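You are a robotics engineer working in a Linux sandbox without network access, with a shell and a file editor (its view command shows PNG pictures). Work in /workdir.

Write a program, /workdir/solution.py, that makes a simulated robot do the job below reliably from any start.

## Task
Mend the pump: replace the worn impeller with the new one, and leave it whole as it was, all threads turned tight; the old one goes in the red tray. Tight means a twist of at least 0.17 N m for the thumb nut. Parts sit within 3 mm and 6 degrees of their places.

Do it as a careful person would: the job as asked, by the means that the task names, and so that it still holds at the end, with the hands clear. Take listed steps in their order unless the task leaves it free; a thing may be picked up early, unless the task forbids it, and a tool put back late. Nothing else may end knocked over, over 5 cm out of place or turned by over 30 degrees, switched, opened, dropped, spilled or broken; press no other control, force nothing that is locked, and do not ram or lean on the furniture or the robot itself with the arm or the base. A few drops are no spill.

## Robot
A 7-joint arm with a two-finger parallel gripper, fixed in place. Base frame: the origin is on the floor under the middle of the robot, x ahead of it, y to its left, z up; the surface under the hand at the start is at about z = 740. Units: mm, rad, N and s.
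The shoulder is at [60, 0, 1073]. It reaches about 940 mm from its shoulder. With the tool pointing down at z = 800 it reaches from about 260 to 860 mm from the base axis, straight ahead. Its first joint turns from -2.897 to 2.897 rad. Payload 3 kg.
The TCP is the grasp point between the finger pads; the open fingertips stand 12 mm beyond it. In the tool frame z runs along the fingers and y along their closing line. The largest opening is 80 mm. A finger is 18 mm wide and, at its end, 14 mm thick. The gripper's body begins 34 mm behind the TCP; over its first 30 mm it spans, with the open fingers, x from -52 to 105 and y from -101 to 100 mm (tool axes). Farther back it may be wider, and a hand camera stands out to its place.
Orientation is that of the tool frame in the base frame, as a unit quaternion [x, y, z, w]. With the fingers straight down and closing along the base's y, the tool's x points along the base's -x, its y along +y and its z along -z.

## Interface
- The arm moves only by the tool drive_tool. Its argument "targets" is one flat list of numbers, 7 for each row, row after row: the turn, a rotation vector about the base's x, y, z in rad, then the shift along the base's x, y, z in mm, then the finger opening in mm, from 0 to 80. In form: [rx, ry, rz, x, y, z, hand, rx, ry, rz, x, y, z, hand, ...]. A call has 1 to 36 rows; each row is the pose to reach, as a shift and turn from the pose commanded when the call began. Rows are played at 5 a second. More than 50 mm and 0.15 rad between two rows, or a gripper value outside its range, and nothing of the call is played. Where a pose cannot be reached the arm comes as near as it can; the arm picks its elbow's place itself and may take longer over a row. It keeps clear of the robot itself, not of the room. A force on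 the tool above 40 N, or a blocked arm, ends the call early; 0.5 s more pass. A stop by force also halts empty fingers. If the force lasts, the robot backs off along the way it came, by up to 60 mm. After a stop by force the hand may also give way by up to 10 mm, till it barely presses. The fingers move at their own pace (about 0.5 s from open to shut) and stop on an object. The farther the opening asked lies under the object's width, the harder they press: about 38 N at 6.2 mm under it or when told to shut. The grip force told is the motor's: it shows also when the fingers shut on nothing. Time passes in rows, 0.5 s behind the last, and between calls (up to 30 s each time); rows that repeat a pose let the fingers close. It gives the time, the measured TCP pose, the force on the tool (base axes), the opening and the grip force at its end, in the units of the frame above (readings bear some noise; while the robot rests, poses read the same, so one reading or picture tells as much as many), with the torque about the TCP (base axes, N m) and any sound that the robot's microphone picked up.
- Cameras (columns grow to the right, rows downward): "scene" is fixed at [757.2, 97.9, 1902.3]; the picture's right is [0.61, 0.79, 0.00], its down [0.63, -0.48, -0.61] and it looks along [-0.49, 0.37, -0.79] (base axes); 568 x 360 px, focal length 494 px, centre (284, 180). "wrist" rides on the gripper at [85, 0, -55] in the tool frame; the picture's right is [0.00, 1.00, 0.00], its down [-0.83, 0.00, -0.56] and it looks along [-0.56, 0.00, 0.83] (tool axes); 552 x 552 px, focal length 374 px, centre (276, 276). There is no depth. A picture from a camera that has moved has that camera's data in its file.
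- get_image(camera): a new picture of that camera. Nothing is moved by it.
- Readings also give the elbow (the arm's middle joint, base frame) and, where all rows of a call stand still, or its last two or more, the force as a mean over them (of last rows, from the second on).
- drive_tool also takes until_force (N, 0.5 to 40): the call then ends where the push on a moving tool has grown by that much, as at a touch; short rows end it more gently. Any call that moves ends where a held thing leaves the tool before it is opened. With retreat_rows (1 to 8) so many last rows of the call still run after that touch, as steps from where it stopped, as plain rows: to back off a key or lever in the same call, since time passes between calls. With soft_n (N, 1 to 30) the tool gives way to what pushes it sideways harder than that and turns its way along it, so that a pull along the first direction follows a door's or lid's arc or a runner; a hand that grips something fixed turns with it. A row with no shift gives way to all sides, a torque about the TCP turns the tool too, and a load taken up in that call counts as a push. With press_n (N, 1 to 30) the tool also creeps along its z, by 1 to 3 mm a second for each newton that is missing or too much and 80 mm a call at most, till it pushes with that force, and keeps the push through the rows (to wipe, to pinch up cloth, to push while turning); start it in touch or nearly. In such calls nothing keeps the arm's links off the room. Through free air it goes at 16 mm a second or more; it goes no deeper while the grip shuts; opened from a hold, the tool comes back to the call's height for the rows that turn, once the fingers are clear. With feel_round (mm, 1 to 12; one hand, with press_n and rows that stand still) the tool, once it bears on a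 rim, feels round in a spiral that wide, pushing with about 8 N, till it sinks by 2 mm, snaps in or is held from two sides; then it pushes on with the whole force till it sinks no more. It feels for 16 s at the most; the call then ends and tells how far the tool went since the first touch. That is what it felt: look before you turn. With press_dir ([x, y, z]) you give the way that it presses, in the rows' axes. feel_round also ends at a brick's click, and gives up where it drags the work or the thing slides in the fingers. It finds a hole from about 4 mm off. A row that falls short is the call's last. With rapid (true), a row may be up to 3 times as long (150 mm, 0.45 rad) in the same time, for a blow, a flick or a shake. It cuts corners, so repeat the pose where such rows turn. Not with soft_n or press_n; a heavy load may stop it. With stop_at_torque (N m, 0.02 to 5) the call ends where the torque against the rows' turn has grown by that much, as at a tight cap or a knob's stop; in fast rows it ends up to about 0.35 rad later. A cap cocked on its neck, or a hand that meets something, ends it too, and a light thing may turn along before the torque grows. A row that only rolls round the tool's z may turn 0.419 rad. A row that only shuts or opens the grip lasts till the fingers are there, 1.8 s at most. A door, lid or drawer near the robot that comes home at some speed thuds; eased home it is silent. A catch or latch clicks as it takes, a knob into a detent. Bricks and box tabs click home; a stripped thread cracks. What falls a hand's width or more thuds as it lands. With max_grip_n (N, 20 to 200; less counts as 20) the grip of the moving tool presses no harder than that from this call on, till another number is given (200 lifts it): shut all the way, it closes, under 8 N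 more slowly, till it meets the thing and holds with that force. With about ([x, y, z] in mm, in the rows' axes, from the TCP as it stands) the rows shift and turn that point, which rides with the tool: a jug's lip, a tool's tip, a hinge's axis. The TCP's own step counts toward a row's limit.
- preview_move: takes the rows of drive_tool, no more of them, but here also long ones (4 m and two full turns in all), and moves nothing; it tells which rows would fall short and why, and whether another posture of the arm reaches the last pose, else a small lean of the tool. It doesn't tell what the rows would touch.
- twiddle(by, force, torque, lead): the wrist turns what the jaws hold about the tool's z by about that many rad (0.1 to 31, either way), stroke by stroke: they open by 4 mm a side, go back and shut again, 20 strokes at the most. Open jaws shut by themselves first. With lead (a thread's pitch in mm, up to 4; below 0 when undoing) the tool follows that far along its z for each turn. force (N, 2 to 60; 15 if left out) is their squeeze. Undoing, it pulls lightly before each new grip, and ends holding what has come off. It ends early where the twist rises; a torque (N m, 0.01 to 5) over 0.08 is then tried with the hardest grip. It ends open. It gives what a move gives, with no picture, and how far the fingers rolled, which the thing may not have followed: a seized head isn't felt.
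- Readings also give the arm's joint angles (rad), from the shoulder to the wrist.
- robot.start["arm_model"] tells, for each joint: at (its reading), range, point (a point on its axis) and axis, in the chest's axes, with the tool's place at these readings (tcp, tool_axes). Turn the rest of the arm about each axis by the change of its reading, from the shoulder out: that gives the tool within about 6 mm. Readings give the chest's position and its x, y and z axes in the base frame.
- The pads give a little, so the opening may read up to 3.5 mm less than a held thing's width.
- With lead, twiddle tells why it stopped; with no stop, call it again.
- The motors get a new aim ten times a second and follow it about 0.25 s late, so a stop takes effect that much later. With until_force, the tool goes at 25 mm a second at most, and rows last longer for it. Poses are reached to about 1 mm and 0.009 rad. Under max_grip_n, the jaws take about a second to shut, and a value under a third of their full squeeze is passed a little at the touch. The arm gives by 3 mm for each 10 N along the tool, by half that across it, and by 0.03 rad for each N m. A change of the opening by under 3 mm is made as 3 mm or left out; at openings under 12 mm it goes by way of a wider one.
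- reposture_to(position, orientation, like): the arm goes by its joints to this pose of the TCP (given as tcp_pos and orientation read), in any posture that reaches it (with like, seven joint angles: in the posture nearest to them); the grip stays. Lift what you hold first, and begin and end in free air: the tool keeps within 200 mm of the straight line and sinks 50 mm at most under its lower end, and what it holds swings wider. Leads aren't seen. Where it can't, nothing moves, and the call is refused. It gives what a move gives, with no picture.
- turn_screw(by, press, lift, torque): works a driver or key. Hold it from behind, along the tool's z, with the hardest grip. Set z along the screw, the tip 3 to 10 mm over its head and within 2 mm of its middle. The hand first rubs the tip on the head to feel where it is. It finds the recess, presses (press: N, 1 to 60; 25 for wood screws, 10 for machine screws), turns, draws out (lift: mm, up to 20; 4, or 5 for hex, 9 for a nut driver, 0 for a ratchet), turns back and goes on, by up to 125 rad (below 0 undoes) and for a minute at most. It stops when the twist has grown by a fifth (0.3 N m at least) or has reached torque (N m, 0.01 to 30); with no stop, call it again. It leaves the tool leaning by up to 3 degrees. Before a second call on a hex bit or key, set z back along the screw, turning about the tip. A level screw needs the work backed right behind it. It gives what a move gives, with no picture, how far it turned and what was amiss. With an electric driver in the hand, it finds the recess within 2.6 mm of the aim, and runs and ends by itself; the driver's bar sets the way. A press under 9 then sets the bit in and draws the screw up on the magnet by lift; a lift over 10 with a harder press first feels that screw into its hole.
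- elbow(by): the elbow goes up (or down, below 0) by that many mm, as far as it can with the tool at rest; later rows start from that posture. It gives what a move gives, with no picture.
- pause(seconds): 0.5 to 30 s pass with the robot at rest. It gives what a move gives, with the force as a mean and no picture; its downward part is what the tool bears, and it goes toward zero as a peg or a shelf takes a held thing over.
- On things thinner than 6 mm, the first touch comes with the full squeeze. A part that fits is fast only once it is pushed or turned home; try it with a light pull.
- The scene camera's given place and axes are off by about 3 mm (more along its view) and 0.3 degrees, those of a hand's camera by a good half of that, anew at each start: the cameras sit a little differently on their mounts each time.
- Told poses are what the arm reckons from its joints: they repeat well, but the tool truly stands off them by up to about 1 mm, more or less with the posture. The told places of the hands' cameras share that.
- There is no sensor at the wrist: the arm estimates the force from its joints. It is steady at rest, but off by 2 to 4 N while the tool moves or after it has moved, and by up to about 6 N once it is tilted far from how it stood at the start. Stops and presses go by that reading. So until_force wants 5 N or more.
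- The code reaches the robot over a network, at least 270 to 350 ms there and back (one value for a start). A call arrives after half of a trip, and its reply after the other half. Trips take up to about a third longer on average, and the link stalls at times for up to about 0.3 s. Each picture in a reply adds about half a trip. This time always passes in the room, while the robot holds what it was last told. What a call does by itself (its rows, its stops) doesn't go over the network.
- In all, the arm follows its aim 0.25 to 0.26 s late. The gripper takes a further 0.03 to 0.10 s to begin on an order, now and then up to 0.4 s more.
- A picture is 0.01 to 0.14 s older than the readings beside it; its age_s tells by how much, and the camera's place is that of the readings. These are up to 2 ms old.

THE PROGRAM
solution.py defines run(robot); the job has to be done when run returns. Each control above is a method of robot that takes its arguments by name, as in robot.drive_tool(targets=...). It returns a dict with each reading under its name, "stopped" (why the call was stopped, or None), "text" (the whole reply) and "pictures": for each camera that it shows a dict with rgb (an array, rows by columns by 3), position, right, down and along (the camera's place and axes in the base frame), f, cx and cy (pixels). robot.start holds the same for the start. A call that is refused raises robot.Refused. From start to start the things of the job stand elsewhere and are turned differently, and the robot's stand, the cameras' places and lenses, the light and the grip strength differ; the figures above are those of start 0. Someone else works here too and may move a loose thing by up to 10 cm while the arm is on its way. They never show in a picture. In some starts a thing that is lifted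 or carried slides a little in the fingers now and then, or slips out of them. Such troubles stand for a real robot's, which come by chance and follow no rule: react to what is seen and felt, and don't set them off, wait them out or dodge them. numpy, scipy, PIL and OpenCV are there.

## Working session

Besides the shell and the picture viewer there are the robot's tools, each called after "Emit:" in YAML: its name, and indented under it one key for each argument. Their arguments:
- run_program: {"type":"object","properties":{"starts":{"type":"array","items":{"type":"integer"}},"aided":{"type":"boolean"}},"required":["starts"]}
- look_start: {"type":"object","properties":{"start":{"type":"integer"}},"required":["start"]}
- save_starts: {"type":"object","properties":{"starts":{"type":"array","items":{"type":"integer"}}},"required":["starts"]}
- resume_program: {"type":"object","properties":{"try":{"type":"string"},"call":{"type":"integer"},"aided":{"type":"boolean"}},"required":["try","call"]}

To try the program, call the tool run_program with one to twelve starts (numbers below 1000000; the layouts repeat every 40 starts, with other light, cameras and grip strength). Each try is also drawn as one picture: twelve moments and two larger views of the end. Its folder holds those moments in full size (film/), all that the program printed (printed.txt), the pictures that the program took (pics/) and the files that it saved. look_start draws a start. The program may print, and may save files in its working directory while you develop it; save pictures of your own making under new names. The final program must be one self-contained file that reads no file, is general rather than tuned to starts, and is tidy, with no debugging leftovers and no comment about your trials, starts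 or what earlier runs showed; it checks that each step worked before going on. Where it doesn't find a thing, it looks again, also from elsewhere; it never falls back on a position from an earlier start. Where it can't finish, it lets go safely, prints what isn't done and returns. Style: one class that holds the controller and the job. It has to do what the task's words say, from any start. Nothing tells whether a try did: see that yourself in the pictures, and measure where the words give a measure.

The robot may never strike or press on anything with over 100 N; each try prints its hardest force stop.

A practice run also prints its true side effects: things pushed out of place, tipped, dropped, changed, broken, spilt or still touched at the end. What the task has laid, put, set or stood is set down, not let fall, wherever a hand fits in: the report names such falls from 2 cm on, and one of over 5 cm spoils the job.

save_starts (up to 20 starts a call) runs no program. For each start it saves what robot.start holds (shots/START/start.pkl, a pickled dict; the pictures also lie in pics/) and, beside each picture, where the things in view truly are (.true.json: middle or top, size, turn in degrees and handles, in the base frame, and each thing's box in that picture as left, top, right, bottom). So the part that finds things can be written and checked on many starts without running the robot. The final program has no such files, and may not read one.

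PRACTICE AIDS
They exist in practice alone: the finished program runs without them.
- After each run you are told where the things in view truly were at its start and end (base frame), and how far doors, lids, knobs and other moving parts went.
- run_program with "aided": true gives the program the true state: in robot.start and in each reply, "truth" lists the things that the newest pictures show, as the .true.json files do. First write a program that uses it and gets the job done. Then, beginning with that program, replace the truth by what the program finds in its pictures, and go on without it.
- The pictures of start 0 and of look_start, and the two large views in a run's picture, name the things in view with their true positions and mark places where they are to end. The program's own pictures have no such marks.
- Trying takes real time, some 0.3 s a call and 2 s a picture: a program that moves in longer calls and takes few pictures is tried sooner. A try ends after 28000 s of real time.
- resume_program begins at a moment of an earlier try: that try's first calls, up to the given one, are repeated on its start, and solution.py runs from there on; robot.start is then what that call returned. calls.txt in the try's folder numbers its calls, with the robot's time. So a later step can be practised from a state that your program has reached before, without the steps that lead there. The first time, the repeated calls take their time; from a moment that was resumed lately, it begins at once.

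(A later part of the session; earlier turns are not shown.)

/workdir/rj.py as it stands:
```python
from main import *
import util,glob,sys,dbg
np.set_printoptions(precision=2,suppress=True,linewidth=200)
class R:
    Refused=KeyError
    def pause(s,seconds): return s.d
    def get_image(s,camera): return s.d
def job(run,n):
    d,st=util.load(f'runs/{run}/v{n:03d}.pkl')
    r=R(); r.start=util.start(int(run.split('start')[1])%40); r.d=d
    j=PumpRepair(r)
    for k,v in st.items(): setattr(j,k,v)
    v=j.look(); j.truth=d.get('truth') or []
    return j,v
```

```bash
cd /workdir && wc -l main.py && grep -n "def \|^class " main.py
```

```text
1278 main.py
15:def frame(at=(0, 0, 0), turn=(0, 0, 0)):
22:def inverse(pose):
29:def moved(pose, points):
33:def raised(pose, height):
37:def spun(pose, angle):
42:def hand_frame(at, yaw, pitch=0.0):
47:def heading(pose):
52:def tilt(pose):
56:def to_foot(pose):
61:def apart(a, b):
65:def unit(angle):
69:def wrap(angle):
75:def tube(radius, z0, z1, x=0, bore=0, edges="top bottom sides"):
80:def block(x0, x1, y0, y1, z0, z1, edges=""):
85:def placed(solids, pose):
89:def vanes(height, edges):
157:def outline(solid, eye):
183:def hides(solid, points, eye):
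201:def cloud(solids):
213:def lowest(pose, points):
217:def clearance(tool, opening, points):
229:def gradients(rgb):
238:def make_view(picture, mount=np.eye(4), blockers=()):
249:def pixels(view, points):
254:def sample(image, at):
259:def unhidden(view, points, solids):
266:def in_sight(view, points, solids=()):
272:def visible_edges(view, solids, others):
288:def doubled(normal):
292:def agreement(view, solids, others=(), field="field"):
300:def all_round(view, solids, others=(), field="field", shifts=((0, 0),)):
310:def edge_offsets(view, at, normal, reach):
324:def fit(views, solids, guess, play, others=(), pivot=None, camera_play=(1e-6,) * 6):
332:    def unpack(x):
357:def floor_grid(centre, level, cell, count):
363:def gaze(view, level):
369:def ring_centres(view, solids, level, count=6):
387:def clutter(view, level, size, hidden):
398:def lying_poses(view, thing, centre, level):
415:def red_rectangle(view, level):
430:class PumpRepair:
433:    def __init__(self, robot):
454:    def measured_tool(self):
457:    def settle(self):
461:    def bearing(self, at):
464:    def radius(self, at):
467:    def spare_reach(self, tool):
471:    def split(self, tool):
478:    def drive(self, rows, end, **options):
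489:    def move(self, goal, opening=None, pace=45, **options):
506:    def set_fingers(self, opening, **options):
509:    def safe_height(self):
514:    def rise(self):
518:    def travel(self, goal, opening=None):
527:    def arm_at(self, angles):
537:    def reposture(self, tool, like):
544:    def unfold(self, bearing):
553:    def straighten(self):
559:    def lookout(self, at):
565:    def best_hand(self, options, opening, ignore):
590:    def place_of(self, name):
595:    def height_of(self, name):
599:    def shape(self, name):
608:    def surroundings(self, name):
614:    def look(self):
621:    def screens(self, name):
626:    def right_colour(self, view, name, pose):
633:    def match(self, views, name, guess, play):
644:            def merit(result):
651:    def near_board(self, at):
658:    def hints(self, view, name):
663:    def guesses(self, view, name):
672:    def search(self, view, name, best=None):
674:        def merit(pose):
689:    def spot(self, view, name, afresh=False):
702:    def inspect(self, name, at):
711:    def hunt(self, name, around):
729:    def hover(self, name, aim, opening=None):
742:    def lost_hold(self):
745:    def check_grasp(self, view):
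761:    def see_on_pump(self, view, name, height):
771:    def find_on_pump(self, name, height):
783:    def over_pump(self, x, height, turn=0.0):
792:    def first_bearing(self):
802:    def find_pump(self):
829:    def feel_neck(self):
840:    def survey(self):
861:    def free_places(self, name, leaning=False):
879:    def rule_out(self, at):
886:    def span(self, name):
891:    def upright_grips(self, name):
901:    def lying_grips(self, name):
917:    def hand_for(self, name):
922:    def comes_free(self):
931:    def pick(self, name):
975:    def resting_hands(self, at, lean):
989:    def regrip_room(self, part, obstacles):
995:    def hand_to_turn_up(self, lean):
1008:    def touch_down(self, hand, over):
1018:    def turn_up(self, lean):
1026:    def take(self, name):
1036:    def let_go(self, opening=None):
1044:    def hand_to_stand(self, at):
1055:    def stand(self, at):
1065:    def lay_aside(self, name):
1069:    def hand_to_fit(self, height):
1077:    def put_on(self, name, rest=0.0):
1101:    def feel_for_stud(self):
1106:    def nut_height(self, name):
1109:    def hand_at_nut(self, name, roll):
1114:    def reach_nut(self, name, roll):
1120:    def turn_nut(self, name, angle, grips):
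1132:    def remove_nut(self, name):
1139:    def start_nut(self, name):
1152:    def twist_holds(self, name):
1161:    def tighten(self):
1175:    def carry_pump(self, goal):
1190:    def draw_pump_near(self):
1202:    def put_pump_back(self):
1212:    def tray_place(self):
1217:    def discard_worn(self):
1225:    def withdraw(self):
1233:    def recover(self):
1249:    def attempt(self, step, *arguments):
1260:    def run(self):
1277:def run(robot):
```

```bash
cd /workdir && cat ev13.py
```

```text
from rj import *
import main,sys,collections,copy
from multiprocessing import Pool
def settle(name,pose,board):
    th=THINGS[name]; pts=cloud(th['solids']); r=pose[:3,:3].T@np.array([0,0,-1.]); H=[]; M=[]
    for s in th['solids']:
        a,b,h=s['half']; t=np.arange(48)*math.tau/48
        ring=np.stack([a*np.cos(t),a*np.sin(t)],1) if s['round'] else np.array([(a,b),(a,-b),(-a,b),(-a,-b)])
        H+=[moved(s['pose'],np.column_stack([ring,np.full(len(ring),z)])) for z in (-h,h)]
        M.append((h*((a*a-(23.5 if a==28 else s['bore'])**2)*math.pi if s['round'] else 4*a*b)*(h>0.6),s['pose'][:3,3]))
    H=np.vstack(H)-sum(m*p for m,p in M)/sum(m for m,p in M)
    for k in range(500):
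        p=H[(H@r).argmax()]; g=p-(p@r)*r; r=r-0.01*g/(np.linalg.norm(g)+1e-9); r/=np.linalg.norm(r)
    if r[2]<-0.999: r=np.array([0,0,-1.])
    w=pose[:3,:3]@r; ax=np.cross(w,[0,0,-1.]); ang=math.atan2(np.linalg.norm(ax),-w[2]); c=moved(pose,pts.mean(0))
    p=frame(c,ax/(np.linalg.norm(ax)+1e-9)*ang)@frame(-c)@pose
    return raised(p,board-lowest(p,pts))
def one(run):
    rng=np.random.default_rng(int(run.split('start')[1])); out=[]
    L=open(f'runs/{run}/log.txt').read().split('\n'); looks={}; step=None
    for l in L:
        if ' STEP ' in l: step=l.split('STEP ')[1]
        if ' LOOK ' in l and step not in looks: looks[step]=int(l.split()[2])
    for step,name in (('start_nut left nut','left nut'),('put_on new impeller','new impeller'),('put_on housing','housing')):
        if step not in looks: continue
        for rep in range(2):
            j,_=job(run,looks[step]); th=THINGS[name]; pts=cloud(th['solids'])
            if name not in j.loose: continue
            t,s=np.radians(th['lies'][rng.integers(len(th['lies']))])
            p=frame(j.loose[name][:3,3],(0,0,rng.uniform(0,6.3)))@frame(turn=(0,t,0))@frame(turn=(0,0,-s)); j.loose[name]=raised(p,j.board-lowest(p,pts))
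            res='loop'
            try:
                for i in range(8):
                    pose=j.loose[name]; j.tool=j.lookout(pose[:2,3]); hand=j.hand_for(name); j.held,j.grasp=name,inverse(hand)@pose; j.tool=hand; del j.loose[name]
                    if j.grasp[2,2]<-math.cos(0.85): res=i; break
                    j.tool=j.hand_to_turn_up(FULL_LEAN); j.turned_at.append(j.place_of(name)[:2,3]); j.loose[name]=settle(name,j.place_of(name),j.board); j.held=None
            except RuntimeError as e: res=f'noway{i}{"H" if j.held else ""}'
            out.append((name,res))
    return run,out
if __name__=='__main__':
    A=[r[5:] for r in sorted(glob.glob('runs/038_*')+glob.glob('runs/044_*')+glob.glob('runs/025_*'))]
    C=collections.Counter()
    with Pool(4) as P:
        for r,o in P.map(one,A):
            C.update(o)
            if len(sys.argv)>1 and any(isinstance(x[1],str) for x in o): print(r,o)
    for k in sorted(C,key=str): print(k,C[k])
```

```bash
cd /workdir && sed -n 1,430p main.py
```

```text
"""Mend the pump: nuts off, housing off, worn impeller into the red tray, new one on, all back and tight.

Poses are 4 x 4 matrices in the base frame (mm, rad). Things are described as tubes and blocks, and
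are located by fitting the outlines of these to the edges in the wrist camera's pictures.
"""
import math

import cv2
import numpy as np
from scipy.spatial.transform import Rotation as Rot


# ------------------------------------------------------------------------------------------ geometry

def frame(at=(0, 0, 0), turn=(0, 0, 0)):
    pose = np.eye(4)
    pose[:3, :3] = Rot.from_rotvec(turn).as_matrix()
    pose[:3, 3] = at
    return pose


def inverse(pose):
    back = np.eye(4)
    back[:3, :3] = pose[:3, :3].T
    back[:3, 3] = -pose[:3, :3].T @ pose[:3, 3]
    return back


def moved(pose, points):
    return points @ pose[:3, :3].T + pose[:3, 3]


def raised(pose, height):
    return frame((0, 0, height)) @ pose


def spun(pose, angle):
    """The pose turned about the vertical through its origin."""
    return frame(pose[:3, 3], (0, 0, angle)) @ frame(-pose[:3, 3]) @ pose


def hand_frame(at, yaw, pitch=0.0):
    """Fingers down and the camera looking towards yaw; a pitch leans the fingertips that way."""
    return frame(at, (0, 0, yaw)) @ frame(turn=(0, math.pi - pitch, 0))


def heading(pose):
    """Direction of a pose's y axis on the floor; for the pump, the way from its outlet to its back."""
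    return math.atan2(pose[1, 1], pose[0, 1])


def tilt(pose):
    return math.acos(np.clip(pose[2, 2], -1, 1))


def to_foot(pose):
    """Direction on the floor from a tipped part's top to its foot."""
    return math.atan2(-pose[1, 2], -pose[0, 2])


def apart(a, b):
    return math.hypot(*(a[:2, 3] - b[:2, 3]))


def unit(angle):
    return np.array([np.cos(angle), np.sin(angle)])


def wrap(angle):
    return (angle + math.pi) % math.tau - math.pi


# -------------------------------------------------------------------------------------------- shapes

def tube(radius, z0, z1, x=0, bore=0, edges="top bottom sides"):
    half = np.array([radius, radius, (z1 - z0) / 2])
    return dict(pose=frame((x, 0, (z0 + z1) / 2)), half=half, round=True, bore=bore, edges=edges)


def block(x0, x1, y0, y1, z0, z1, edges=""):
    low, high = np.array([x0, y0, z0]), np.array([x1, y1, z1])
    return dict(pose=frame((low + high) / 2), half=(high - low) / 2, round=False, bore=0, edges=edges)


def placed(solids, pose):
    return [dict(solid, pose=pose @ solid["pose"]) for solid in solids]


def vanes(height, edges):
    return [placed([block(7, 17, -1, 1, 2, height, edges)], frame(turn=(0, 0, k * math.pi / 2)))[0] for k in range(4)]


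STUD_X, NECK_TOP, PLATE_TOP, TRAY_FLOOR = 48, 118, 8, 4
MOTOR = [block(-80, 80, -55, 55, 0, PLATE_TOP, "top"),
         block(-50, 50, -53, -31, PLATE_TOP, PLATE_TOP + 0.1, "top"),  # outlet label
         block(-35, 35, -28, 28, 8, 50), block(-25, 25, 20, 50, 8, 48),
         block(-62, 62, -17, 17, 50, 56), tube(34, 50, 56, edges=""),
         tube(28, 56, 62, bore=23, edges="top bottom"),  # seal
         tube(21.5, 56, 68, edges=""),
         tube(3, 56, 111, STUD_X, edges="sides"), tube(3, 56, 111, -STUD_X, edges="sides")]
SHELL = [tube(28, 0, 38), tube(23.5, 0, 1, edges="bottom"), tube(12, 38, 56, bore=9, edges="top sides"),
         tube(8, 12, 38, STUD_X, 3.8), tube(8, 12, 38, -STUD_X, 3.8), block(-42, 42, -3, 3, 16, 36)]
OUTLET = placed([tube(9, 22, 52, bore=6.5, edges="top sides")], frame((12, 0, 20), (math.pi / 2, 0, 0)))
IMPELLER = [tube(18, 0, 2, bore=3.5, edges="top bottom"), tube(7, 2, 25, bore=3.5, edges="top sides")]
BORES = [tube(3.4, 13, 14, edges="top"), tube(4.2, 0, 1, edges="bottom")]
TRAY = [block(-50, 50, 36, 40, 0, 22), block(-50, 50, -40, -36, 0, 22),
        block(46, 50, -40, 40, 0, 22), block(-50, -46, -40, 40, 0, 22)]

# grip: height of the TCP over the part's foot; width: what the fingers hold there; size: its radius;
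# seat: its pose on the pump; free: how far over the seat it is clear of studs and shaft;
# turns: the turn after which it looks the same; twin: a pose in which only the tell looks different;
# blueness: bounds of its colour, counted from that of the board;
# lies: how it may rest when tipped over (degrees of tilt, and which side is down); waist: where to grip it then.
NUT = dict(solids=[tube(12.25, 4, 14, bore=3.4), tube(7, 0, 4, bore=4.2, edges="bottom")], grip=13.5, width=25,
           size=13, free=14, turns=0, twin=frame((0, 0, 18), (math.pi, 0, 0)), tell=BORES,
           blueness=(-3, -0.25), lies=[(90, 0), (180, 0)], waist=9)
WHEEL = dict(grip=27, width=14, size=18, seat=frame((0, 0, 68)), free=18, lies=[(118, 45), (180, 0)], waist=22)
THINGS = {
    "pump": dict(solids=MOTOR, size=100, turns=math.tau),
    "tray": dict(solids=TRAY, size=64),
    "left nut": dict(NUT, seat=frame((-STUD_X, 0, 100))),
    "right nut": dict(NUT, seat=frame((STUD_X, 0, 100))),
    "housing": dict(solids=SHELL + OUTLET, grip=55, width=24, size=58, seat=frame((0, 0, 62)), free=41,
                    turns=math.tau, twin=frame(turn=(0, 0, math.pi)), tell=OUTLET, blueness=(-0.02, 0.5),
                    lies=[(90, 70), (90, 110), (132, 70), (132, 110), (138, -120), (144, -50), (180, 0)], waist=51),
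    "worn impeller": dict(WHEEL, solids=IMPELLER + vanes(8, ""), turns=0, blueness=(-0.5, 0.02)),
    "new impeller": dict(WHEEL, solids=IMPELLER + vanes(12, "top"), turns=math.pi / 2, blueness=(0.04, 0.5)),
}
NUTS = ("left nut", "right nut")
THREAD_LENGTH, THREAD_PITCH = 6.2, 1.0
TIGHT = 0.25  # N m, with a margin over the 0.17 asked for

BOARD_GUESS = 749.0
FINGERTIP = 12
HAND_CORNERS = np.array([(-9, 0, FINGERTIP), (9, 0, FINGERTIP), (-53, 0, -45), (105, 0, -34)])
ARM_SPAN, WRIST_OFFSET, WRIST_HEIGHT = 719.3, 87.8, 207.1
ROLL_RANGE = (-1.85, 3.4)  # hand yaw, counted from the bearing, that the last joint allows
LEANING_ROLL, FULL_LEAN = 1.7, 1.05  # the yaw at which the wrist can lean the hand farthest, and how far
GRIP_LEAN = 0.43  # how far the hand can lean forward with its fingertips at the board
FOREARM_SWEEP = (-0.12, 0.6)  # bearings, counted from the leaning hand's, at which the forearm hangs low
TIPPED = 0.5
STROKE, STROKE_START = 4.8, -1.6
MAST, NEAR_MAST = np.array([-165.0, 170.0]), 1.9  # its place, and the bearing from which the elbow comes near it
ROUND_THE_MAST = [[1.52, -0.12, 1.56, 2.62, 0.86, 1.25, 1.5], [2.04, -1.0, 1.05, 2.8, 0.6, 1.45, 1.0],
                  [2.21, -1.46, 0.3, 2.79, 0.2, 1.88, 0.45], [2.0, -1.3, 0.0, 2.71, -0.04, 1.87, 0.21],
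                  [1.3, -0.09, 0.0, 2.15, 0.0, 1.08, 0.0]]

# How far a fit may stray from its guess: shifts along and turns about x, y and z.
ON_FLOOR = (5, 5, 0.3, 0.002, 0.002, 0.1)
ANY_LEVEL = (5, 5, 4, 0.002, 0.002, 0.1)
ON_STUDS = (0.8, 0.8, 4, 0.005, 0.005, 0.05)
IN_HAND = (4, 0.5, 4, 0.02, 0.15, 0.1)
CAMERA_PLAY = (1.2, 1.2, 1.2, 0.003, 0.003, 0.003)
GOOD_MATCH, SURE_MATCH, SEARCH_MATCH = 0.42, 0.62, 0.46


def outline(solid, eye):
    """Points on a solid's edges and their tangents, in its own frame, as seen from the eye."""
    a, b, h = solid["half"]
    lines, points, tangents = [], [np.zeros((0, 3))], [np.zeros((0, 3))]
    for z in [z for z, end in ((h, "top"), (-h, "bottom")) if end in solid["edges"]]:
        if solid["round"]:
            for radius in filter(None, (a, solid["bore"] if (eye[2] - z) * z > 0 else 0)):
                t = np.linspace(0, math.tau, 16 + 4 * int(radius / 2.3), endpoint=False)
                points.append(np.stack([radius * np.cos(t), radius * np.sin(t), 0 * t + z], 1))
                tangents.append(np.stack([-np.sin(t), np.cos(t), 0 * t], 1))
        else:
            corners = np.array([(a, b, z), (-a, b, z), (-a, -b, z), (a, -b, z)])
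            lines += [(corners[i - 1], corners[i]) for i in range(4)]
    distance = math.hypot(eye[0], eye[1])
    if "sides" in solid["edges"] and distance > 1.2 * a:
        for side in (-1, 1):
            rim = a * unit(math.atan2(eye[1], eye[0]) + side * math.acos(a / distance))
            lines.append((np.array([*rim, -h]), np.array([*rim, h])))
    for start, end in lines:
        length = np.linalg.norm(end - start)
        steps = np.arange(1.5, length - 1, 3)[:, None]
        points.append(start + (end - start) * steps / length)
        tangents.append((end - start) / length + 0 * steps)
    return np.vstack(points), np.vstack(tangents)


def hides(solid, points, eye):
    """Which points the solid hides from the eye."""
    half = solid["half"] - 0.25
    if half.min() <= 0:
        return np.zeros(len(points), bool)
    back = inverse(solid["pose"])
    start = moved(back, points)
    ray = moved(back, eye) - start + 1e-9
    t0, t1 = (-half - start) / ray, (half - start) / ray
    enter, leave = np.minimum(t0, t1).max(1), np.maximum(t0, t1).min(1)
    if solid["round"]:
        square = (ray[:, :2] ** 2).sum(1)
        middle = -(start[:, :2] * ray[:, :2]).sum(1) / square
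        span = np.sqrt(np.maximum(middle ** 2 - ((start[:, :2] ** 2).sum(1) - half[0] ** 2) / square, 0))
        enter, leave = np.maximum(enter, middle - span), np.minimum(leave, middle + span)
    return np.maximum(enter, 0) < np.minimum(leave, 1)


def cloud(solids):
    """Points that fill the solids."""
    points = [np.zeros((0, 3))]
    for solid in solids:
        axes = [np.linspace(-half, half, 2 + int(half / 4)) for half in solid["half"]]
        grid = np.stack(np.meshgrid(*axes), -1).reshape(-1, 3)
        if solid["round"]:
            grid[:, :2] /= np.maximum(np.hypot(grid[:, 0], grid[:, 1]) / solid["half"][0], 1)[:, None]
        points.append(moved(solid["pose"], grid))
    return np.vstack(points)


def lowest(pose, points):
    return moved(pose, points)[:, 2].min()


def clearance(tool, opening, points):
    """Least distance between the hand and the points."""
    half = opening / 2
    hand = [block(-9, 9, half, half + 14, -12, 12), block(-9, 9, -half - 14, -half, -12, 12),
            block(-13, 13, -half - 30, half + 30, -34, -12), block(-52, 105, -101, 101, -200, -34)]
    local = moved(inverse(tool), points)
    return min(np.linalg.norm(np.maximum(abs(local - box["pose"][:3, 3]) - box["half"], 0), axis=1).min(initial=99)
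               for box in hand)


# ------------------------------------------------------------------------------------------ pictures

def gradients(rgb):
    """Colour gradients, and the edge field: the doubled edge direction, of length up to 1."""
    smooth = cv2.GaussianBlur(rgb.astype(np.float32), (0, 0), 0.7)
    gx, gy = cv2.Sobel(smooth, -1, 1, 0) / 8, cv2.Sobel(smooth, -1, 0, 1) / 8
    xx, yy, xy = (gx * gx).sum(2), (gy * gy).sum(2), (gx * gy).sum(2)
    grain = (0.03 * smooth.mean(2) + 3) ** 2
    return gx, gy, np.dstack([xx - yy, 2 * xy]) / (xx + yy + grain)[..., None]


def make_view(picture, mount=np.eye(4), blockers=()):
    told = frame(picture["position"])
    told[:3, :3] = Rot.from_matrix(np.array([picture[k] for k in ("right", "down", "along")]).T).as_matrix()
    rgb = np.asarray(picture["rgb"], np.float32)
    gx, gy, field = gradients(rgb)
    light = np.log(cv2.GaussianBlur(rgb, (0, 0), 1.2) + 10)
    return dict(camera=told @ mount, f=picture["f"], centre=np.array([picture["cx"], picture["cy"]]) - 0.5,
                rgb=rgb, gx=gx, gy=gy, field=field, wide=cv2.GaussianBlur(field, (0, 0), 2),
                hue=light[..., ::2] - light[..., 1:2], blockers=list(blockers))


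def pixels(view, points):
    local = moved(inverse(view["camera"]), points)
    return view["centre"] + view["f"] * local[..., :2] / np.maximum(local[..., 2:], 1)


def sample(image, at):
    at = np.array(at, np.float32, ndmin=3)
    return cv2.remap(image, at[..., 0], at[..., 1], cv2.INTER_LINEAR)


def unhidden(view, points, solids):
    seen = np.ones(len(points), bool)
    for solid in solids:
        seen &= ~hides(solid, points, view["camera"][:3, 3])
    return seen


def in_sight(view, points, solids=()):
    at = pixels(view, points)
    inside = (at > 4).all(1) & (at < np.array(view["rgb"].shape[1::-1]) - 5).all(1)
    return inside & unhidden(view, points, [*solids, *view["blockers"]])


def visible_edges(view, solids, others):
    """The edge points that the view shows, their pixels and normals there, and their share of all it could show."""
    points, tangents = [], []
    for solid in solids:
        p, t = outline(solid, moved(inverse(solid["pose"]), view["camera"][:3, 3]))
        points.append(moved(solid["pose"], p))
        tangents.append(t @ solid["pose"][:3, :3].T)
    points, tangents = np.vstack(points), np.vstack(tangents)
    facing = unhidden(view, points, solids)
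    seen = facing & in_sight(view, points, others)
    at = pixels(view, points[seen])
    along = pixels(view, points[seen] + 0.1 * tangents[seen]) - at
    normals = along[:, ::-1] * (-1, 1) / (np.linalg.norm(along, axis=1)[:, None] + 1e-9)
    return points[seen], at, normals, seen.sum() / max(facing.sum(), 1)


def doubled(normal):
    return np.stack([normal[:, 0] ** 2 - normal[:, 1] ** 2, 2 * normal[:, 0] * normal[:, 1]], 1)


def agreement(view, solids, others=(), field="field"):
    """How well the picture's edges follow the outlines: about 0 by chance, 1 at best."""
    _, at, normal, share = visible_edges(view, solids, others)
    if len(at) < 16:
        return 0.0
    return float((sample(view[field], at)[0] * doubled(normal)).sum(1).mean()) * min(1.0, share / 0.55)


def all_round(view, solids, others=(), field="field", shifts=((0, 0),)):
    """The agreement in the direction where it is least, for each shift of the outlines in pixels."""
    _, at, normal, share = visible_edges(view, solids, others)
    if len(at) < 16:
        return np.zeros(len(shifts))
    each = (sample(view[field], at + np.array(shifts)[:, None]) * doubled(normal)).sum(2)
    weights = (normal @ unit(np.arange(6) * math.pi / 6)) ** 4
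    return (each @ weights / (weights.sum(0) + 1)).min(1) * min(1.0, share / 0.8)


def edge_offsets(view, at, normal, reach):
    """Distance along each normal to the likeliest edge, and a weight for it."""
    steps = np.arange(-2 * reach - 0.5, 2 * reach + 0.6, 0.5)
    gx, gy = (sample(view[key], at[:, None] + steps[:, None] * normal[:, None]) for key in ("gx", "gy"))
    nx, ny = normal[:, 0, None, None], normal[:, 1, None, None]
    across, along = np.linalg.norm(gx * nx + gy * ny, axis=2), np.linalg.norm(gy * nx - gx * ny, axis=2)
    before, here, after = across[:, :-2], across[:, 1:-1], across[:, 2:]
    merit = ((here >= before) & (here > after)) * np.maximum(here - along[:, 1:-1], 0) / (here + 12)
    merit = merit * np.exp(-0.5 * (steps[1:-1] / reach) ** 2)
    best = np.arange(len(at)), merit.argmax(1)
    peak = 0.25 * (after - before)[best] / np.maximum((2 * here - before - after)[best], 1e-3)
    return steps[1:-1][best[1]] + np.clip(peak, -0.5, 0.5), merit[best]


def fit(views, solids, guess, play, others=(), pivot=None, camera_play=(1e-6,) * 6):
    """Refine a pose, along and about the pivot's axes, till the outlines lie on the views' edges.

    Returns the pose, the poorest agreement among the views and a correction of the camera's mount.
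    """
    pivot = frame(guess[:3, 3]) if pivot is None else pivot
    sigma, state = np.array([*play, *camera_play], float), np.zeros(12)

    def unpack(x):
        shift, mount = pivot @ frame(x[:3], x[3:6]) @ inverse(pivot), frame(x[6:9], x[9:])
        return shift, mount, [dict(view, camera=view["camera"] @ mount) for view in views]

    for reach in (6, 4, 3, 2, 1.5, 1, 1):
        shift, _, current = unpack(state)
        nudged = [unpack(state + step) for step in np.diag(sigma * 1e-3)]
        rows = []
        for i, view in enumerate(current):
            points, at, normal, _ = visible_edges(view, placed(solids, shift @ guess), others)
            if len(at) < 12:
                return guess, 0.0, np.eye(4)
            points = moved(inverse(shift), points)
            slopes = [((pixels(v[i], moved(s, points)) - at) * normal).sum(1) * 1e3 for s, _, v in nudged]
            rows.append(np.column_stack([*edge_offsets(view, at, normal, reach), *slopes]))
        offset, weight, slope = np.split(np.vstack(rows), (1, 2), axis=1)
        step = np.zeros((12, 1))
        for _ in range(5):
            trusted = (slope * weight / (1 + ((offset - slope @ step) / (0.5 * reach)) ** 2)).T
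            step = np.linalg.solve(trusted @ slope + np.eye(12), trusted @ offset - (state / sigma)[:, None])
        state += step[:, 0] * sigma
    shift, mount, current = unpack(state)
    return shift @ guess, min(agreement(view, placed(solids, shift @ guess), others) for view in current), mount


def floor_grid(centre, level, cell, count):
    steps = (np.arange(count) - count / 2) * cell
    x, y = np.meshgrid(centre[0] + steps, centre[1] + steps)
    return np.dstack([x, y, np.full_like(x, level)])


def gaze(view, level):
    """Where the camera's axis meets that height."""
    eye, along = view["camera"][:3, 3], view["camera"][:3, 2]
    return (eye + along * (level - eye[2]) / along[2])[:2]


def ring_centres(view, solids, level, count=6):
    """Likely places of an upright thing, told by the circles about its axis."""
    cell, size = 1.25, 560
    rings = [(solid["pose"][2, 3] + solid["half"][2], radius) for solid in solids
             if solid["round"] and "top" in solid["edges"] and not solid["pose"][:2, 3].any()
             for radius in (solid["half"][0], solid["bore"]) if radius]
    total = np.zeros((size, size), np.float32)
    y, x = np.mgrid[-28:29, -28:29]
    for height, radius in rings:
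        grid = floor_grid(gaze(view, level), level + height, cell, size)
        field = gradients(sample(view["rgb"], pixels(view, grid)))[2]
        ring = np.exp(-0.5 * (np.hypot(x, y) - radius / cell) ** 2 / 0.8 ** 2)
        for k, wave in enumerate((np.cos, np.sin)):
            total += cv2.filter2D(field[..., k], -1, ring * wave(2 * np.arctan2(y, x)) / ring.sum())
    peaks = total == cv2.dilate(total, np.ones((15, 15)))
    return [np.array([*p[:2], level]) for p in grid[peaks][np.argsort(-total[peaks])[:count]]]


def clutter(view, level, size, hidden):
    """Places where edges of all directions crowd within that size, the most crowded first."""
    grid = floor_grid(gaze(view, level), level + size / 2, 2, 350)
    seen = in_sight(view, grid.reshape(-1, 3), hidden).reshape(grid.shape[:2]).astype(np.uint8)
    field = gradients(sample(view["rgb"], pixels(view, grid)))[2] * cv2.erode(seen, np.ones((7, 7)))[..., None]
    spread = cv2.GaussianBlur(np.dstack([field, np.linalg.norm(field, axis=2)]), (0, 0), 0.35 * size)
    crowd = spread[..., 2] - np.linalg.norm(spread[..., :2], axis=2)
    peaks = (crowd == cv2.dilate(crowd, np.ones((size, size)))) & (crowd > 0.02)
    return grid[peaks][np.argsort(-crowd[peaks])]


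def lying_poses(view, thing, centre, level):
    """Poses in which a tipped part may lie near a place, each with its agreement."""
    points, eye = cloud(thing["solids"]), view["camera"][:3, 3]
    steps = floor_grid((0, 0), 0, 0.9 + thing["size"] / 60, 40).reshape(-1, 3)
    for tipped, side in np.radians(thing["lies"]):
        rest = frame(turn=(0, tipped, 0)) @ frame(turn=(0, 0, -side))
        middle = moved(rest, points).mean(0)
        at = eye + (centre - eye) * (level + middle[2] - lowest(rest, points) - eye[2]) / (centre[2] - eye[2])
        shifts = pixels(view, at + steps) - pixels(view, at)
        poses = [frame(at, (0, 0, yaw)) @ frame(-middle) @ rest for yaw in np.arange(40) * math.pi / 20]
        scores = np.array([all_round(view, placed(thing["solids"], pose), (), "wide", shifts) for pose in poses])
        best = scores.max(1)
        peaks = np.flatnonzero((best >= np.roll(best, 1)) & (best > np.roll(best, -1)))
        for i in peaks[np.argsort(-best[peaks])[:3]]:
            yield best[i], frame(steps[scores[i].argmax()]) @ poses[i]


def red_rectangle(view, level):
    """Pose of the tray, if the view shows all of it."""
    grid = floor_grid(gaze(view, level), level + 11, 2, 400)
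    red = sample(view["hue"], pixels(view, grid))[..., 0] > 0.5
    red = cv2.morphologyEx(red.astype(np.uint8), cv2.MORPH_CLOSE, np.ones((3, 3)))
    for contour in cv2.findContours(red, cv2.RETR_EXTERNAL, cv2.CHAIN_APPROX_NONE)[0]:
        rim = grid[contour[:, 0, 1], contour[:, 0, 0]]
        centre, (length, width), degrees = cv2.minAreaRect(rim[:, :2].astype(np.float32))
        if 88 < max(length, width) < 135 and 68 < min(length, width) < 115 and in_sight(view, rim).mean() > 0.9:
            return frame((*centre, level), (0, 0, math.radians(degrees + 90 * (width > length))))
    return None


# --------------------------------------------------------------------------------------------- robot

class PumpRepair:
```

```bash
cd /workdir && sed -n 430,860p main.py
```

```text
class PumpRepair:
    """Controller and job. A step that meets trouble raises RuntimeError and is begun anew."""

    def __init__(self, robot):
        self.robot = robot
        self.reading = robot.start
        self.tool = self.measured_tool()
        self.opening = 80.0
        self.shoulder = np.add(robot.start["chest position"], robot.start["arm_model"]["point"][1])
        self.mount = np.eye(4)
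        self.board = BOARD_GUESS
        self.wood = None  # hue of the board
        self.room = None  # points of the board, and how far each is from anything but bare wood
        self.loose = {}  # poses of the things that stand by themselves
        self.fitted = {name: THINGS[name]["seat"] for name in (*NUTS, "housing", "worn impeller")}
        self.held, self.grasp = None, None  # the part in the fingers and its pose in the tool frame
        self.held_width = 0.0  # the opening when the fingers closed on it
        self.handled = set()  # parts that the hand has been at, and so may have tipped over
        self.doubtful = set()  # parts that have to be looked for anew
        self.turned_at = []  # places where tipped parts were put down; others are tried next
        self.pump_home = None  # the pump's pose before the hand was at it

    # ---- the arm

    def measured_tool(self):
        return frame(self.reading["tcp_pos"], Rot.from_quat(self.reading["orientation"]).as_rotvec())

    def settle(self):
        self.reading = self.robot.pause(seconds=0.5)
        self.tool = self.measured_tool()

    def bearing(self, at):
        return np.arctan2(at[1] - self.shoulder[1], at[0] - self.shoulder[0])

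    def radius(self, at):
        return np.hypot(at[0] - self.shoulder[0], at[1] - self.shoulder[1])

    def spare_reach(self, tool):
        way = tool[:3, 3] - WRIST_HEIGHT * tool[:3, 2] - self.shoulder
        return ARM_SPAN - math.hypot(np.linalg.norm(np.cross(way, tool[:3, 2])) - WRIST_OFFSET, way @ tool[:3, 2])

    def split(self, tool):
        """A tool pose as position, lean and yaw, the yaw unwrapped into the wrist's range."""
        lean = np.cross((0, 0, -1), tool[:3, 2])
        lean *= math.atan2(np.linalg.norm(lean), -tool[2, 2]) / (np.linalg.norm(lean) + 1e-12)
        middle = self.bearing(tool[:3, 3]) + np.mean(ROLL_RANGE)
        return np.array([*tool[:3, 3], *lean, middle + wrap(heading(frame(turn=-lean) @ tool) - math.pi / 2 - middle)])

    def drive(self, rows, end, **options):
        """Play rows that lead to the pose end. Returns whether the touch that was asked for stopped them."""
        self.reading = self.robot.drive_tool(targets=[float(v) for row in rows for v in row], **options)
        self.opening = rows[-1][6]
        fell_short = "out of reach" in self.reading["text"]
        stopped = self.reading["stopped"] or ("a pose was out of reach" if fell_short else "")
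        self.tool = self.measured_tool() if stopped else end
        if stopped and "as much as was asked" not in stopped:
            raise RuntimeError(stopped)
        return bool(stopped)

    def move(self, goal, opening=None, pace=45, **options):
        """Go straight to a tool pose, by at most pace mm a row. Returns whether a touch ended the move."""
        start, change = self.split(self.tool), self.split(goal) - self.split(self.tool)
        turn = abs(change[6]) + np.linalg.norm(change[3:6])
        eased = self.held and not options
        count = math.ceil(max(0.1, np.linalg.norm(change[:3]) / pace, turn / 0.13) * (math.pi / 2 if eased else 1))
        shares = np.arange(1, count + 1)[:, None] / count
        shares = (1 - np.cos(math.pi * shares)) / 2 if eased else shares
        way = [frame(s[:3], s[3:6]) @ hand_frame((0, 0, 0), s[6]) for s in start + change * shares]
        for first in range(0, count, 22):
            part = way[first:first + 22]
            rows = [[*Rot.from_matrix(pose[:3, :3] @ self.tool[:3, :3].T).as_rotvec(), *(pose - self.tool)[:3, 3],
                     self.opening if opening is None else opening] for pose in part]
            if self.drive(rows, part[-1], **options):
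                return True
        return False

    def set_fingers(self, opening, **options):
        self.drive([[0] * 6 + [opening]] * 2, self.tool, **options)

    def safe_height(self):
        """Height of the TCP at which the hand and what it holds pass over everything."""
        hanging = THINGS[self.held]["grip"] + 5 if self.held else 14
        return self.board + NECK_TOP + 12 + hanging

    def rise(self):
        if self.tool[2, 3] < self.safe_height() - 1:
            self.move(raised(self.tool, self.safe_height() - self.tool[2, 3]))

    def travel(self, goal, opening=None):
        """Go to a tool pose over the top of everything."""
        change = self.split(goal) - self.split(self.tool)
        if math.hypot(*change[:2]) > 6 or abs(change[3:]).sum() > 0.1:
            self.rise()
            if goal[2, 3] < self.safe_height() - 1:
                self.move(raised(goal, self.safe_height() - goal[2, 3]), opening)
        self.move(goal, opening)

    def arm_at(self, angles):
        """Tool pose, joint points and joint axes at these joint angles."""
        start = self.robot.start
        model, pose, points, axes = start["arm_model"], frame(start["chest position"]), [], []
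        for point, axis, change in zip(model["point"], model["axis"], np.subtract(angles, model["at"])):
            points.append(moved(pose, np.array(point)))
            axes.append(pose[:3, :3] @ axis)
            pose = pose @ frame(point, np.array(axis) / np.linalg.norm(axis) * change) @ frame(np.negative(point))
        return pose @ frame(model["tcp"], Rot.from_quat(start["orientation"]).as_rotvec()), points, axes

    def reposture(self, tool, like):
        self.reading = self.robot.reposture_to(position=tool[:3, 3].tolist(), like=[float(v) for v in like],
                                               orientation=Rot.from_matrix(tool[:3, :3]).as_quat().tolist())
        self.tool = self.measured_tool()
        if self.reading["stopped"]:
            raise RuntimeError(self.reading["stopped"])

    def unfold(self, bearing):
        """Take the working posture, first drawing the forearm out from behind the mast if it is there."""
        _, points, axes = self.arm_at(self.reading["joint angles"])
        along, beside = ((MAST - points[4][:2]) @ axis[:2] / np.linalg.norm(axis[:2]) for axis in axes[4:6])
        if beside < 70 and -250 < along < 0:
            for angles in ROUND_THE_MAST:
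                self.reposture(self.arm_at(angles)[0], angles)
        self.reposture(self.lookout(self.shoulder[:2] + 670 * unit(bearing)), [bearing, -0.09, 0, 2.15, 0, 1.08, 0])

    def straighten(self):
        """Bring the elbow back over the arm, if leaning the hand has swung it aside."""
        if abs(self.reading["joint angles"][2]) > 0.7:
            self.move(raised(self.tool, self.safe_height() + 60 - self.tool[2, 3]))
            self.unfold(self.bearing(self.tool[:3, 3]))

    def lookout(self, at):
        """A high tool pose from which the camera overlooks that place."""
        bearing = self.bearing(at)
        out = np.clip(self.radius(at) - 150, 380, 660)
        return hand_frame((*(self.shoulder[:2] + out * unit(bearing)), self.board + 330), bearing)

    def best_hand(self, options, opening, ignore):
        """Of (tool pose, cost) pairs, the cheapest that is in reach and keeps the hand clear of things."""
        points = cloud(self.surroundings(ignore))
        rated = []
        for tool, cost in options:
            yaw = self.split(tool)[6]
            roll = yaw - self.bearing(tool[:3, 3])
            if apart(tool, self.tool) < 15:
                cost += 2 * abs(yaw - self.split(self.tool)[6])
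            spare = min(self.spare_reach(tool), self.spare_reach(raised(tool, self.board + 185 - tool[2, 3])))
            if ROLL_RANGE[0] <= roll <= ROLL_RANGE[1] and spare > 2:
                rated.append((cost + 0.5 * max(0, 8 - spare), tool))
        best, best_cost = None, math.inf
        for cost, tool in sorted(rated, key=lambda option: option[0]):
            if cost < best_cost:
                room = clearance(tool, opening, points)
                cost += 0.25 * max(0, 14 - room) + 100 * (room < 1)
                if cost < best_cost:
                    best, best_cost = tool, cost
        if best_cost >= 100:
            raise RuntimeError(f"the hand has no way to the {ignore}")
        return best

    # ---- seeing

    def place_of(self, name):
        if name == self.held:
            return self.tool @ self.grasp
        return self.loose["pump"] @ self.fitted[name] if name in self.fitted else self.loose[name]

    def height_of(self, name):
        """How far a part on the pump stands over its seat."""
        return self.fitted[name][2, 3] - THINGS[name]["seat"][2, 3]

    def shape(self, name):
        """A thing's solids; the pump's include the parts on it that show."""
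        solids = list(THINGS[name]["solids"])
        if name == "pump":
            for part in self.fitted:
                if "impeller" not in part or "housing" not in self.fitted:
                    solids += placed(THINGS[part]["solids"], raised(THINGS[part]["seat"], self.height_of(part)))
        return solids

    def surroundings(self, name):
        """The solids of all known things but the one named."""
        names = [*self.loose] + ([] if name == "pump" else [*self.fitted])
        return [solid for other in names if other != name
                for solid in placed(THINGS[other]["solids"], self.place_of(other))]

    def look(self):
        self.settle()
        picture = self.robot.get_image(camera="wrist")["pictures"]["wrist"]
        half = self.reading["width"] / 2 + 0.5
        fingers = [block(-10, 10, half, half + 70, -80, 13), block(-10, 10, -half - 70, -half, -80, 13)]
        return make_view(picture, self.mount, placed(fingers, self.tool))

    def screens(self, name):
        """What may hide the thing named."""
        carried = placed(THINGS[self.held]["solids"], self.place_of(self.held)) if self.held else []
        return self.surroundings(name) + carried

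    def right_colour(self, view, name, pose):
        if "blueness" not in THINGS[name]:
            return True
        points, (low, high) = moved(pose, cloud(THINGS[name]["solids"])), THINGS[name]["blueness"]
        points = points[in_sight(view, points, self.screens(name))]
        return len(points) and low < np.median(sample(view["hue"], pixels(view, points))[0, :, 1]) - self.wood[1] < high

    def match(self, views, name, guess, play):
        """The thing's pose near a guess and how well it agrees; (None, 0) if it isn't there."""
        thing, solids, screens, least = THINGS[name], self.shape(name), self.screens(name), GOOD_MATCH
        askew = (*play[:3], 0.1, 0.1, 0.1)
        if abs(guess[2, 2]) < math.cos(TIPPED):
            play, least = askew, GOOD_MATCH - 0.1
        pose, score, _ = fit(views, solids, guess, play, screens)
        if name in self.doubtful and play in (ON_FLOOR, ANY_LEVEL) and score < SURE_MATCH:
            propped = fit(views, solids, guess, askew, screens)[:2]
            pose, score = propped if propped[1] > score + 0.1 else (pose, score)
        if "twin" in thing and score > least / 2:
            def merit(result):
                tell, body = placed(thing["tell"], result[0]), placed(solids, result[0])
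                return 2 * result[1] + np.mean([agreement(view, tell, body) for view in views])
            pose, score = max((pose, score), fit(views, solids, pose @ thing["twin"], play, screens)[:2], key=merit)
        seen = score > least and (play is ON_STUDS or self.right_colour(views[-1], name, pose))
        return (pose, score) if seen else (None, 0)

    def near_board(self, at):
        """Whether a place is on the board or close to it. Farther off, walls may be in the arm's way."""
        if self.room is None:
            return -1.2 < self.bearing(at) < 2.0
        points, room = self.room
        return cv2.pointPolygonTest(cv2.convexHull(points[room > 15].astype(np.float32)), at[:2].tolist(), True) > -110

    def hints(self, view, name):
        """Places in reach where a part may lie if it has tipped over."""
        places = clutter(view, self.board, THINGS[name]["size"], self.screens(name)) if name in self.handled else []
        return [at for at in places if self.radius(at) < 880 and self.near_board(at)][:3]

    def guesses(self, view, name):
        """Poses in which the view may show a thing, the upright ones first."""
        thing, solids = THINGS[name], self.shape(name)
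        for centre in ring_centres(view, solids, self.board):
            turned = [frame(centre, (0, 0, yaw)) for yaw in np.arange(0, thing["turns"] + 0.01, 0.09)]
            yield max(turned, key=lambda pose: agreement(view, placed(solids, pose), field="wide"))
        lying = [result for at in self.hints(view, name) for result in lying_poses(view, thing, at, self.board)]
        yield from (pose for _, pose in sorted(lying, key=lambda result: -result[0])[:8])

    def search(self, view, name, best=None):
        """The pose of a thing that rests anywhere in the view, if one suits better than the best so far."""
        def merit(pose):
            return all_round(view, placed(self.shape(name), pose), self.screens(name))[0]

        points = cloud(THINGS[name]["solids"])
        others = [pose for other, pose in self.loose.items() if other not in (name, "tray")]
        to_beat = SEARCH_MATCH if best is None else max(SEARCH_MATCH, merit(best))
        for guess in self.guesses(view, name):
            pose = self.match([view], name, guess, ANY_LEVEL)[0]
            if (pose is not None and abs(lowest(pose, points) - self.board) < 15 and self.radius(pose[:2, 3]) < 900
                    and all(apart(pose, other) > 15 for other in others) and merit(pose) > to_beat):
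                best, to_beat = pose, merit(pose)
                if to_beat > SURE_MATCH:
                    break
        return best

    def spot(self, view, name, afresh=False):
        """Note where a loose thing is, if the view shows it."""
        if name == "tray":
            pose = red_rectangle(view, self.board)
        else:
            known = name in self.loose and not afresh
            pose, score = self.match([view], name, self.loose[name], ON_FLOOR) if known else (None, 0)
            if pose is None or (name in self.handled and score < SURE_MATCH):
                pose = self.search(view, name, pose)
        if pose is not None:
            self.loose[name] = pose
        return pose is not None

    def inspect(self, name, at):
        """Whether a closer look, from up to three sides, shows the thing at a place."""
        over = self.shoulder[:2] + np.clip(self.radius(at), 380, 770) * unit(self.bearing(at))
        for roll in (0.3, 2.3, -1.5):
            self.travel(hand_frame((*over, self.safe_height() + 10), self.bearing(at) + roll))
            if self.spot(self.look(), name, afresh=True):
                return True
        return False

    def hunt(self, name, around):
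        """Look for a loose thing from high up, ever farther from a place, and more closely at what might be it."""
        bearing, radius, inspected = self.bearing(around), self.radius(around), []
        for turn, out in ((0, 0), (-0.35, 0), (0.35, 0), (0, -170), (0, 130), (-0.7, 0), (0.7, 0), (-1.1, 0), (1.1, 0)):
            place = self.shoulder[:2] + (radius + out) * unit(bearing + turn)
            if not self.near_board(place):
                continue
            self.travel(self.lookout(place))
            view = self.look()
            if self.spot(view, name, afresh=True):
                return
            for at in self.hints(view, name):
                if all(math.dist(at, other) > 40 for other in inspected):
                    inspected.append(at)
                    if self.inspect(name, at):
                        return
        raise RuntimeError(f"the {name} is nowhere to be seen")

    def hover(self, name, aim, opening=None):
        """Go to the tool pose aim(), which depends on a loose thing's place, and see that thing from there."""
        for _ in range(5):
            self.travel(aim(), opening)
            before, view = self.loose[name], self.look()
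            if self.held:
                self.check_grasp(view)
            if not self.spot(view, name):
                self.hunt(name, before[:2, 3])
            elif apart(before, self.loose[name]) < 6:
                return view
        raise RuntimeError(f"the {name} doesn't show in one place")

    def lost_hold(self):
        return self.reading["width"] < min(self.held_width, THINGS[self.held]["width"]) - 5

    def check_grasp(self, view):
        """Measure how the held part sits in the fingers."""
        if self.lost_hold():
            raise RuntimeError(f"the {self.held} isn't in the fingers")
        solids = THINGS[self.held]["solids"]
        pose, score, _ = fit([view], solids, self.tool @ self.grasp, IN_HAND, pivot=self.tool)
        if score < GOOD_MATCH + 0.1:
            guesses = [self.tool @ frame((x, 0, z), (0, pitch, 0)) @ self.grasp
                       for x in range(-6, 7, 2) for z in range(-4, 13, 2) for pitch in np.arange(-4, 5) * 0.1]
            guesses.sort(key=lambda guess: -agreement(view, placed(solids, guess), field="wide"))
            fits = [fit([view], solids, guess, IN_HAND, pivot=self.tool)[:2] for guess in guesses[:6]]
            pose, score = max([(pose, score), *fits], key=lambda result: result[1])
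        if score < GOOD_MATCH - 0.1:
            raise RuntimeError(f"can't see how the {self.held} sits in the fingers")
        self.grasp = inverse(self.tool) @ pose

    def see_on_pump(self, view, name, height):
        """Note how a part sits on the pump, near a height over its seat, if the view shows it there."""
        seat = self.loose["pump"] @ THINGS[name]["seat"]
        pose = self.match([view], name, raised(seat, height), ON_STUDS)[0]
        if pose is None or apart(pose, seat) > 3 or tilt(pose) > 0.1 or pose[:3, 1] @ seat[:3, 1] < 0:
            return False
        self.loose.pop(name, None)
        self.fitted[name] = inverse(self.loose["pump"]) @ pose
        return True

    def find_on_pump(self, name, height):
        """How far a part stands over its seat. If it shows there from no side, it counts as loose."""
        x, _, z = THINGS[name]["seat"][:3, 3]
        for turn in (0, 0.9, -0.9):
            view = self.hover("pump", lambda: self.over_pump(x, z + THINGS[name]["grip"] + 38, turn), 36)
            if self.see_on_pump(view, name, height):
                return self.height_of(name)
        self.loose[name] = self.place_of(name)
        self.fitted.pop(name, None)
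        self.doubtful.add(name)
        raise RuntimeError(f"the {name} doesn't show in its place")

    def over_pump(self, x, height, turn=0.0):
        """Tool pose over a point of the pump's stud line, facing the pump's front."""
        pump = self.loose["pump"]
        at = moved(pump, np.array([x, 0, height]))
        yaw = self.bearing(at) + np.clip(wrap(heading(pump) + turn - self.bearing(at)), *ROLL_RANGE)
        return hand_frame(at, yaw)

    # ---- surveying

    def first_bearing(self):
        """Bearing of the brass and the yellow labels in the scene camera's picture."""
        view = make_view(self.robot.start["pictures"]["scene"])
        grid = floor_grid(self.shoulder, self.board + 30, 5, 360)
        hue = sample(view["hue"], pixels(view, grid))
        yellow = grid[(hue[..., 1] < -0.55) & (abs(hue[..., 0] - 0.15) < 0.25)]
        bearings = [self.bearing(at) for at in yellow if 480 < self.radius(at) < 880]
        bearings = [bearing for bearing in bearings if -1.1 < bearing < 1.9]
        return max(bearings, key=lambda b: np.sum(abs(np.subtract(bearings, b)) < 0.1), default=0.4)

    def find_pump(self):
        """Find the pump, and with it as a gauge the board's height and how the camera sits on the hand."""
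        if "pump" not in self.loose:
            self.unfold(self.first_bearing())
            if not self.spot(self.look(), "pump"):
                self.hunt("pump", self.shoulder[:2] + 670 * unit(self.bearing(self.tool[:3, 3])))
        views = [self.hover("pump", lambda: self.lookout(self.loose["pump"][:2, 3]))]
        pump = self.loose["pump"]
        bearing = self.bearing(pump[:2, 3])
        at = self.shoulder[:2] + min(self.radius(pump[:2, 3]), 770) * unit(bearing)
        shifts = []
        for turn in (1.5, 0, -1.5):
            views.append(self.hover("pump", lambda: hand_frame((*at, pump[2, 3] + 185), bearing + turn)))
            shifts.append((self.loose["pump"] - pump)[:3, 3])
        guess = frame(np.mean(shifts, axis=0)) @ pump
        pump, score, mount = fit(views, self.shape("pump"), guess, ANY_LEVEL, camera_play=CAMERA_PLAY)
        if score < GOOD_MATCH:
            raise RuntimeError("the views of the pump don't agree")
        self.mount, self.board = self.mount @ mount, pump[2, 3]
        self.loose["pump"] = frame(pump[:3, 3], (0, 0, heading(pump) - math.pi / 2))
        ring = np.array([[*(radius * unit(0.1 * k)), 0] for radius in (110, 125, 140) for k in range(63)])
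        self.wood = np.median(sample(views[0]["hue"], pixels(views[0], moved(pump, ring)))[0], axis=0)
        error = self.feel_neck()
        self.mount = self.mount @ frame(error * views[-1]["camera"][2, :3])
        self.board += error
        self.pump_home = self.loose["pump"] = raised(self.loose["pump"], error)

    def feel_neck(self):
        """How much higher the pump's neck is to the touch than it looks."""
        seen = self.over_pump(0, NECK_TOP + FINGERTIP)
        self.travel(raised(seen, 9), 12)
        if not self.move(raised(seen, -7), pace=2, until_force=5):
            raise RuntimeError("the pump isn't felt where it shows")
        error = self.tool[2, 3] - seen[2, 3]
        self.move(raised(seen, 30))
        self.set_fingers(80)
        return error

    def survey(self):
        """Find the tray and the new impeller, and map where the board is bare."""
        centre = self.loose["pump"][:2, 3]
        grid = floor_grid(centre, self.board, 3, 300)
        bare = np.zeros(grid.shape[:2], bool)
        for turn in (-0.3, 0, 0.3):
            self.travel(self.lookout(self.shoulder[:2] + self.radius(centre) * unit(self.bearing(centre) + turn)))
            view = self.look()
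            at = pixels(view, grid)
            plain = np.linalg.norm(sample(view["wide"], at), axis=2) < 0.2
            wooden = np.linalg.norm(sample(view["hue"], at) - self.wood, axis=2) < 0.085
            bare |= plain & wooden & in_sight(view, grid.reshape(-1, 3)).reshape(bare.shape)
            for name in ("tray", "new impeller"):
                if name not in self.loose:
                    self.spot(view, name)
        bare = cv2.medianBlur(bare.astype(np.uint8), 3)
        self.room = grid[::3, ::3, :2].reshape(-1, 2), 3 * cv2.distanceTransform(bare, cv2.DIST_L2, 5)[::3, ::3].ravel()
        for name in ("tray", "new impeller"):
            if name not in self.loose:
                self.hunt(name, centre)
```

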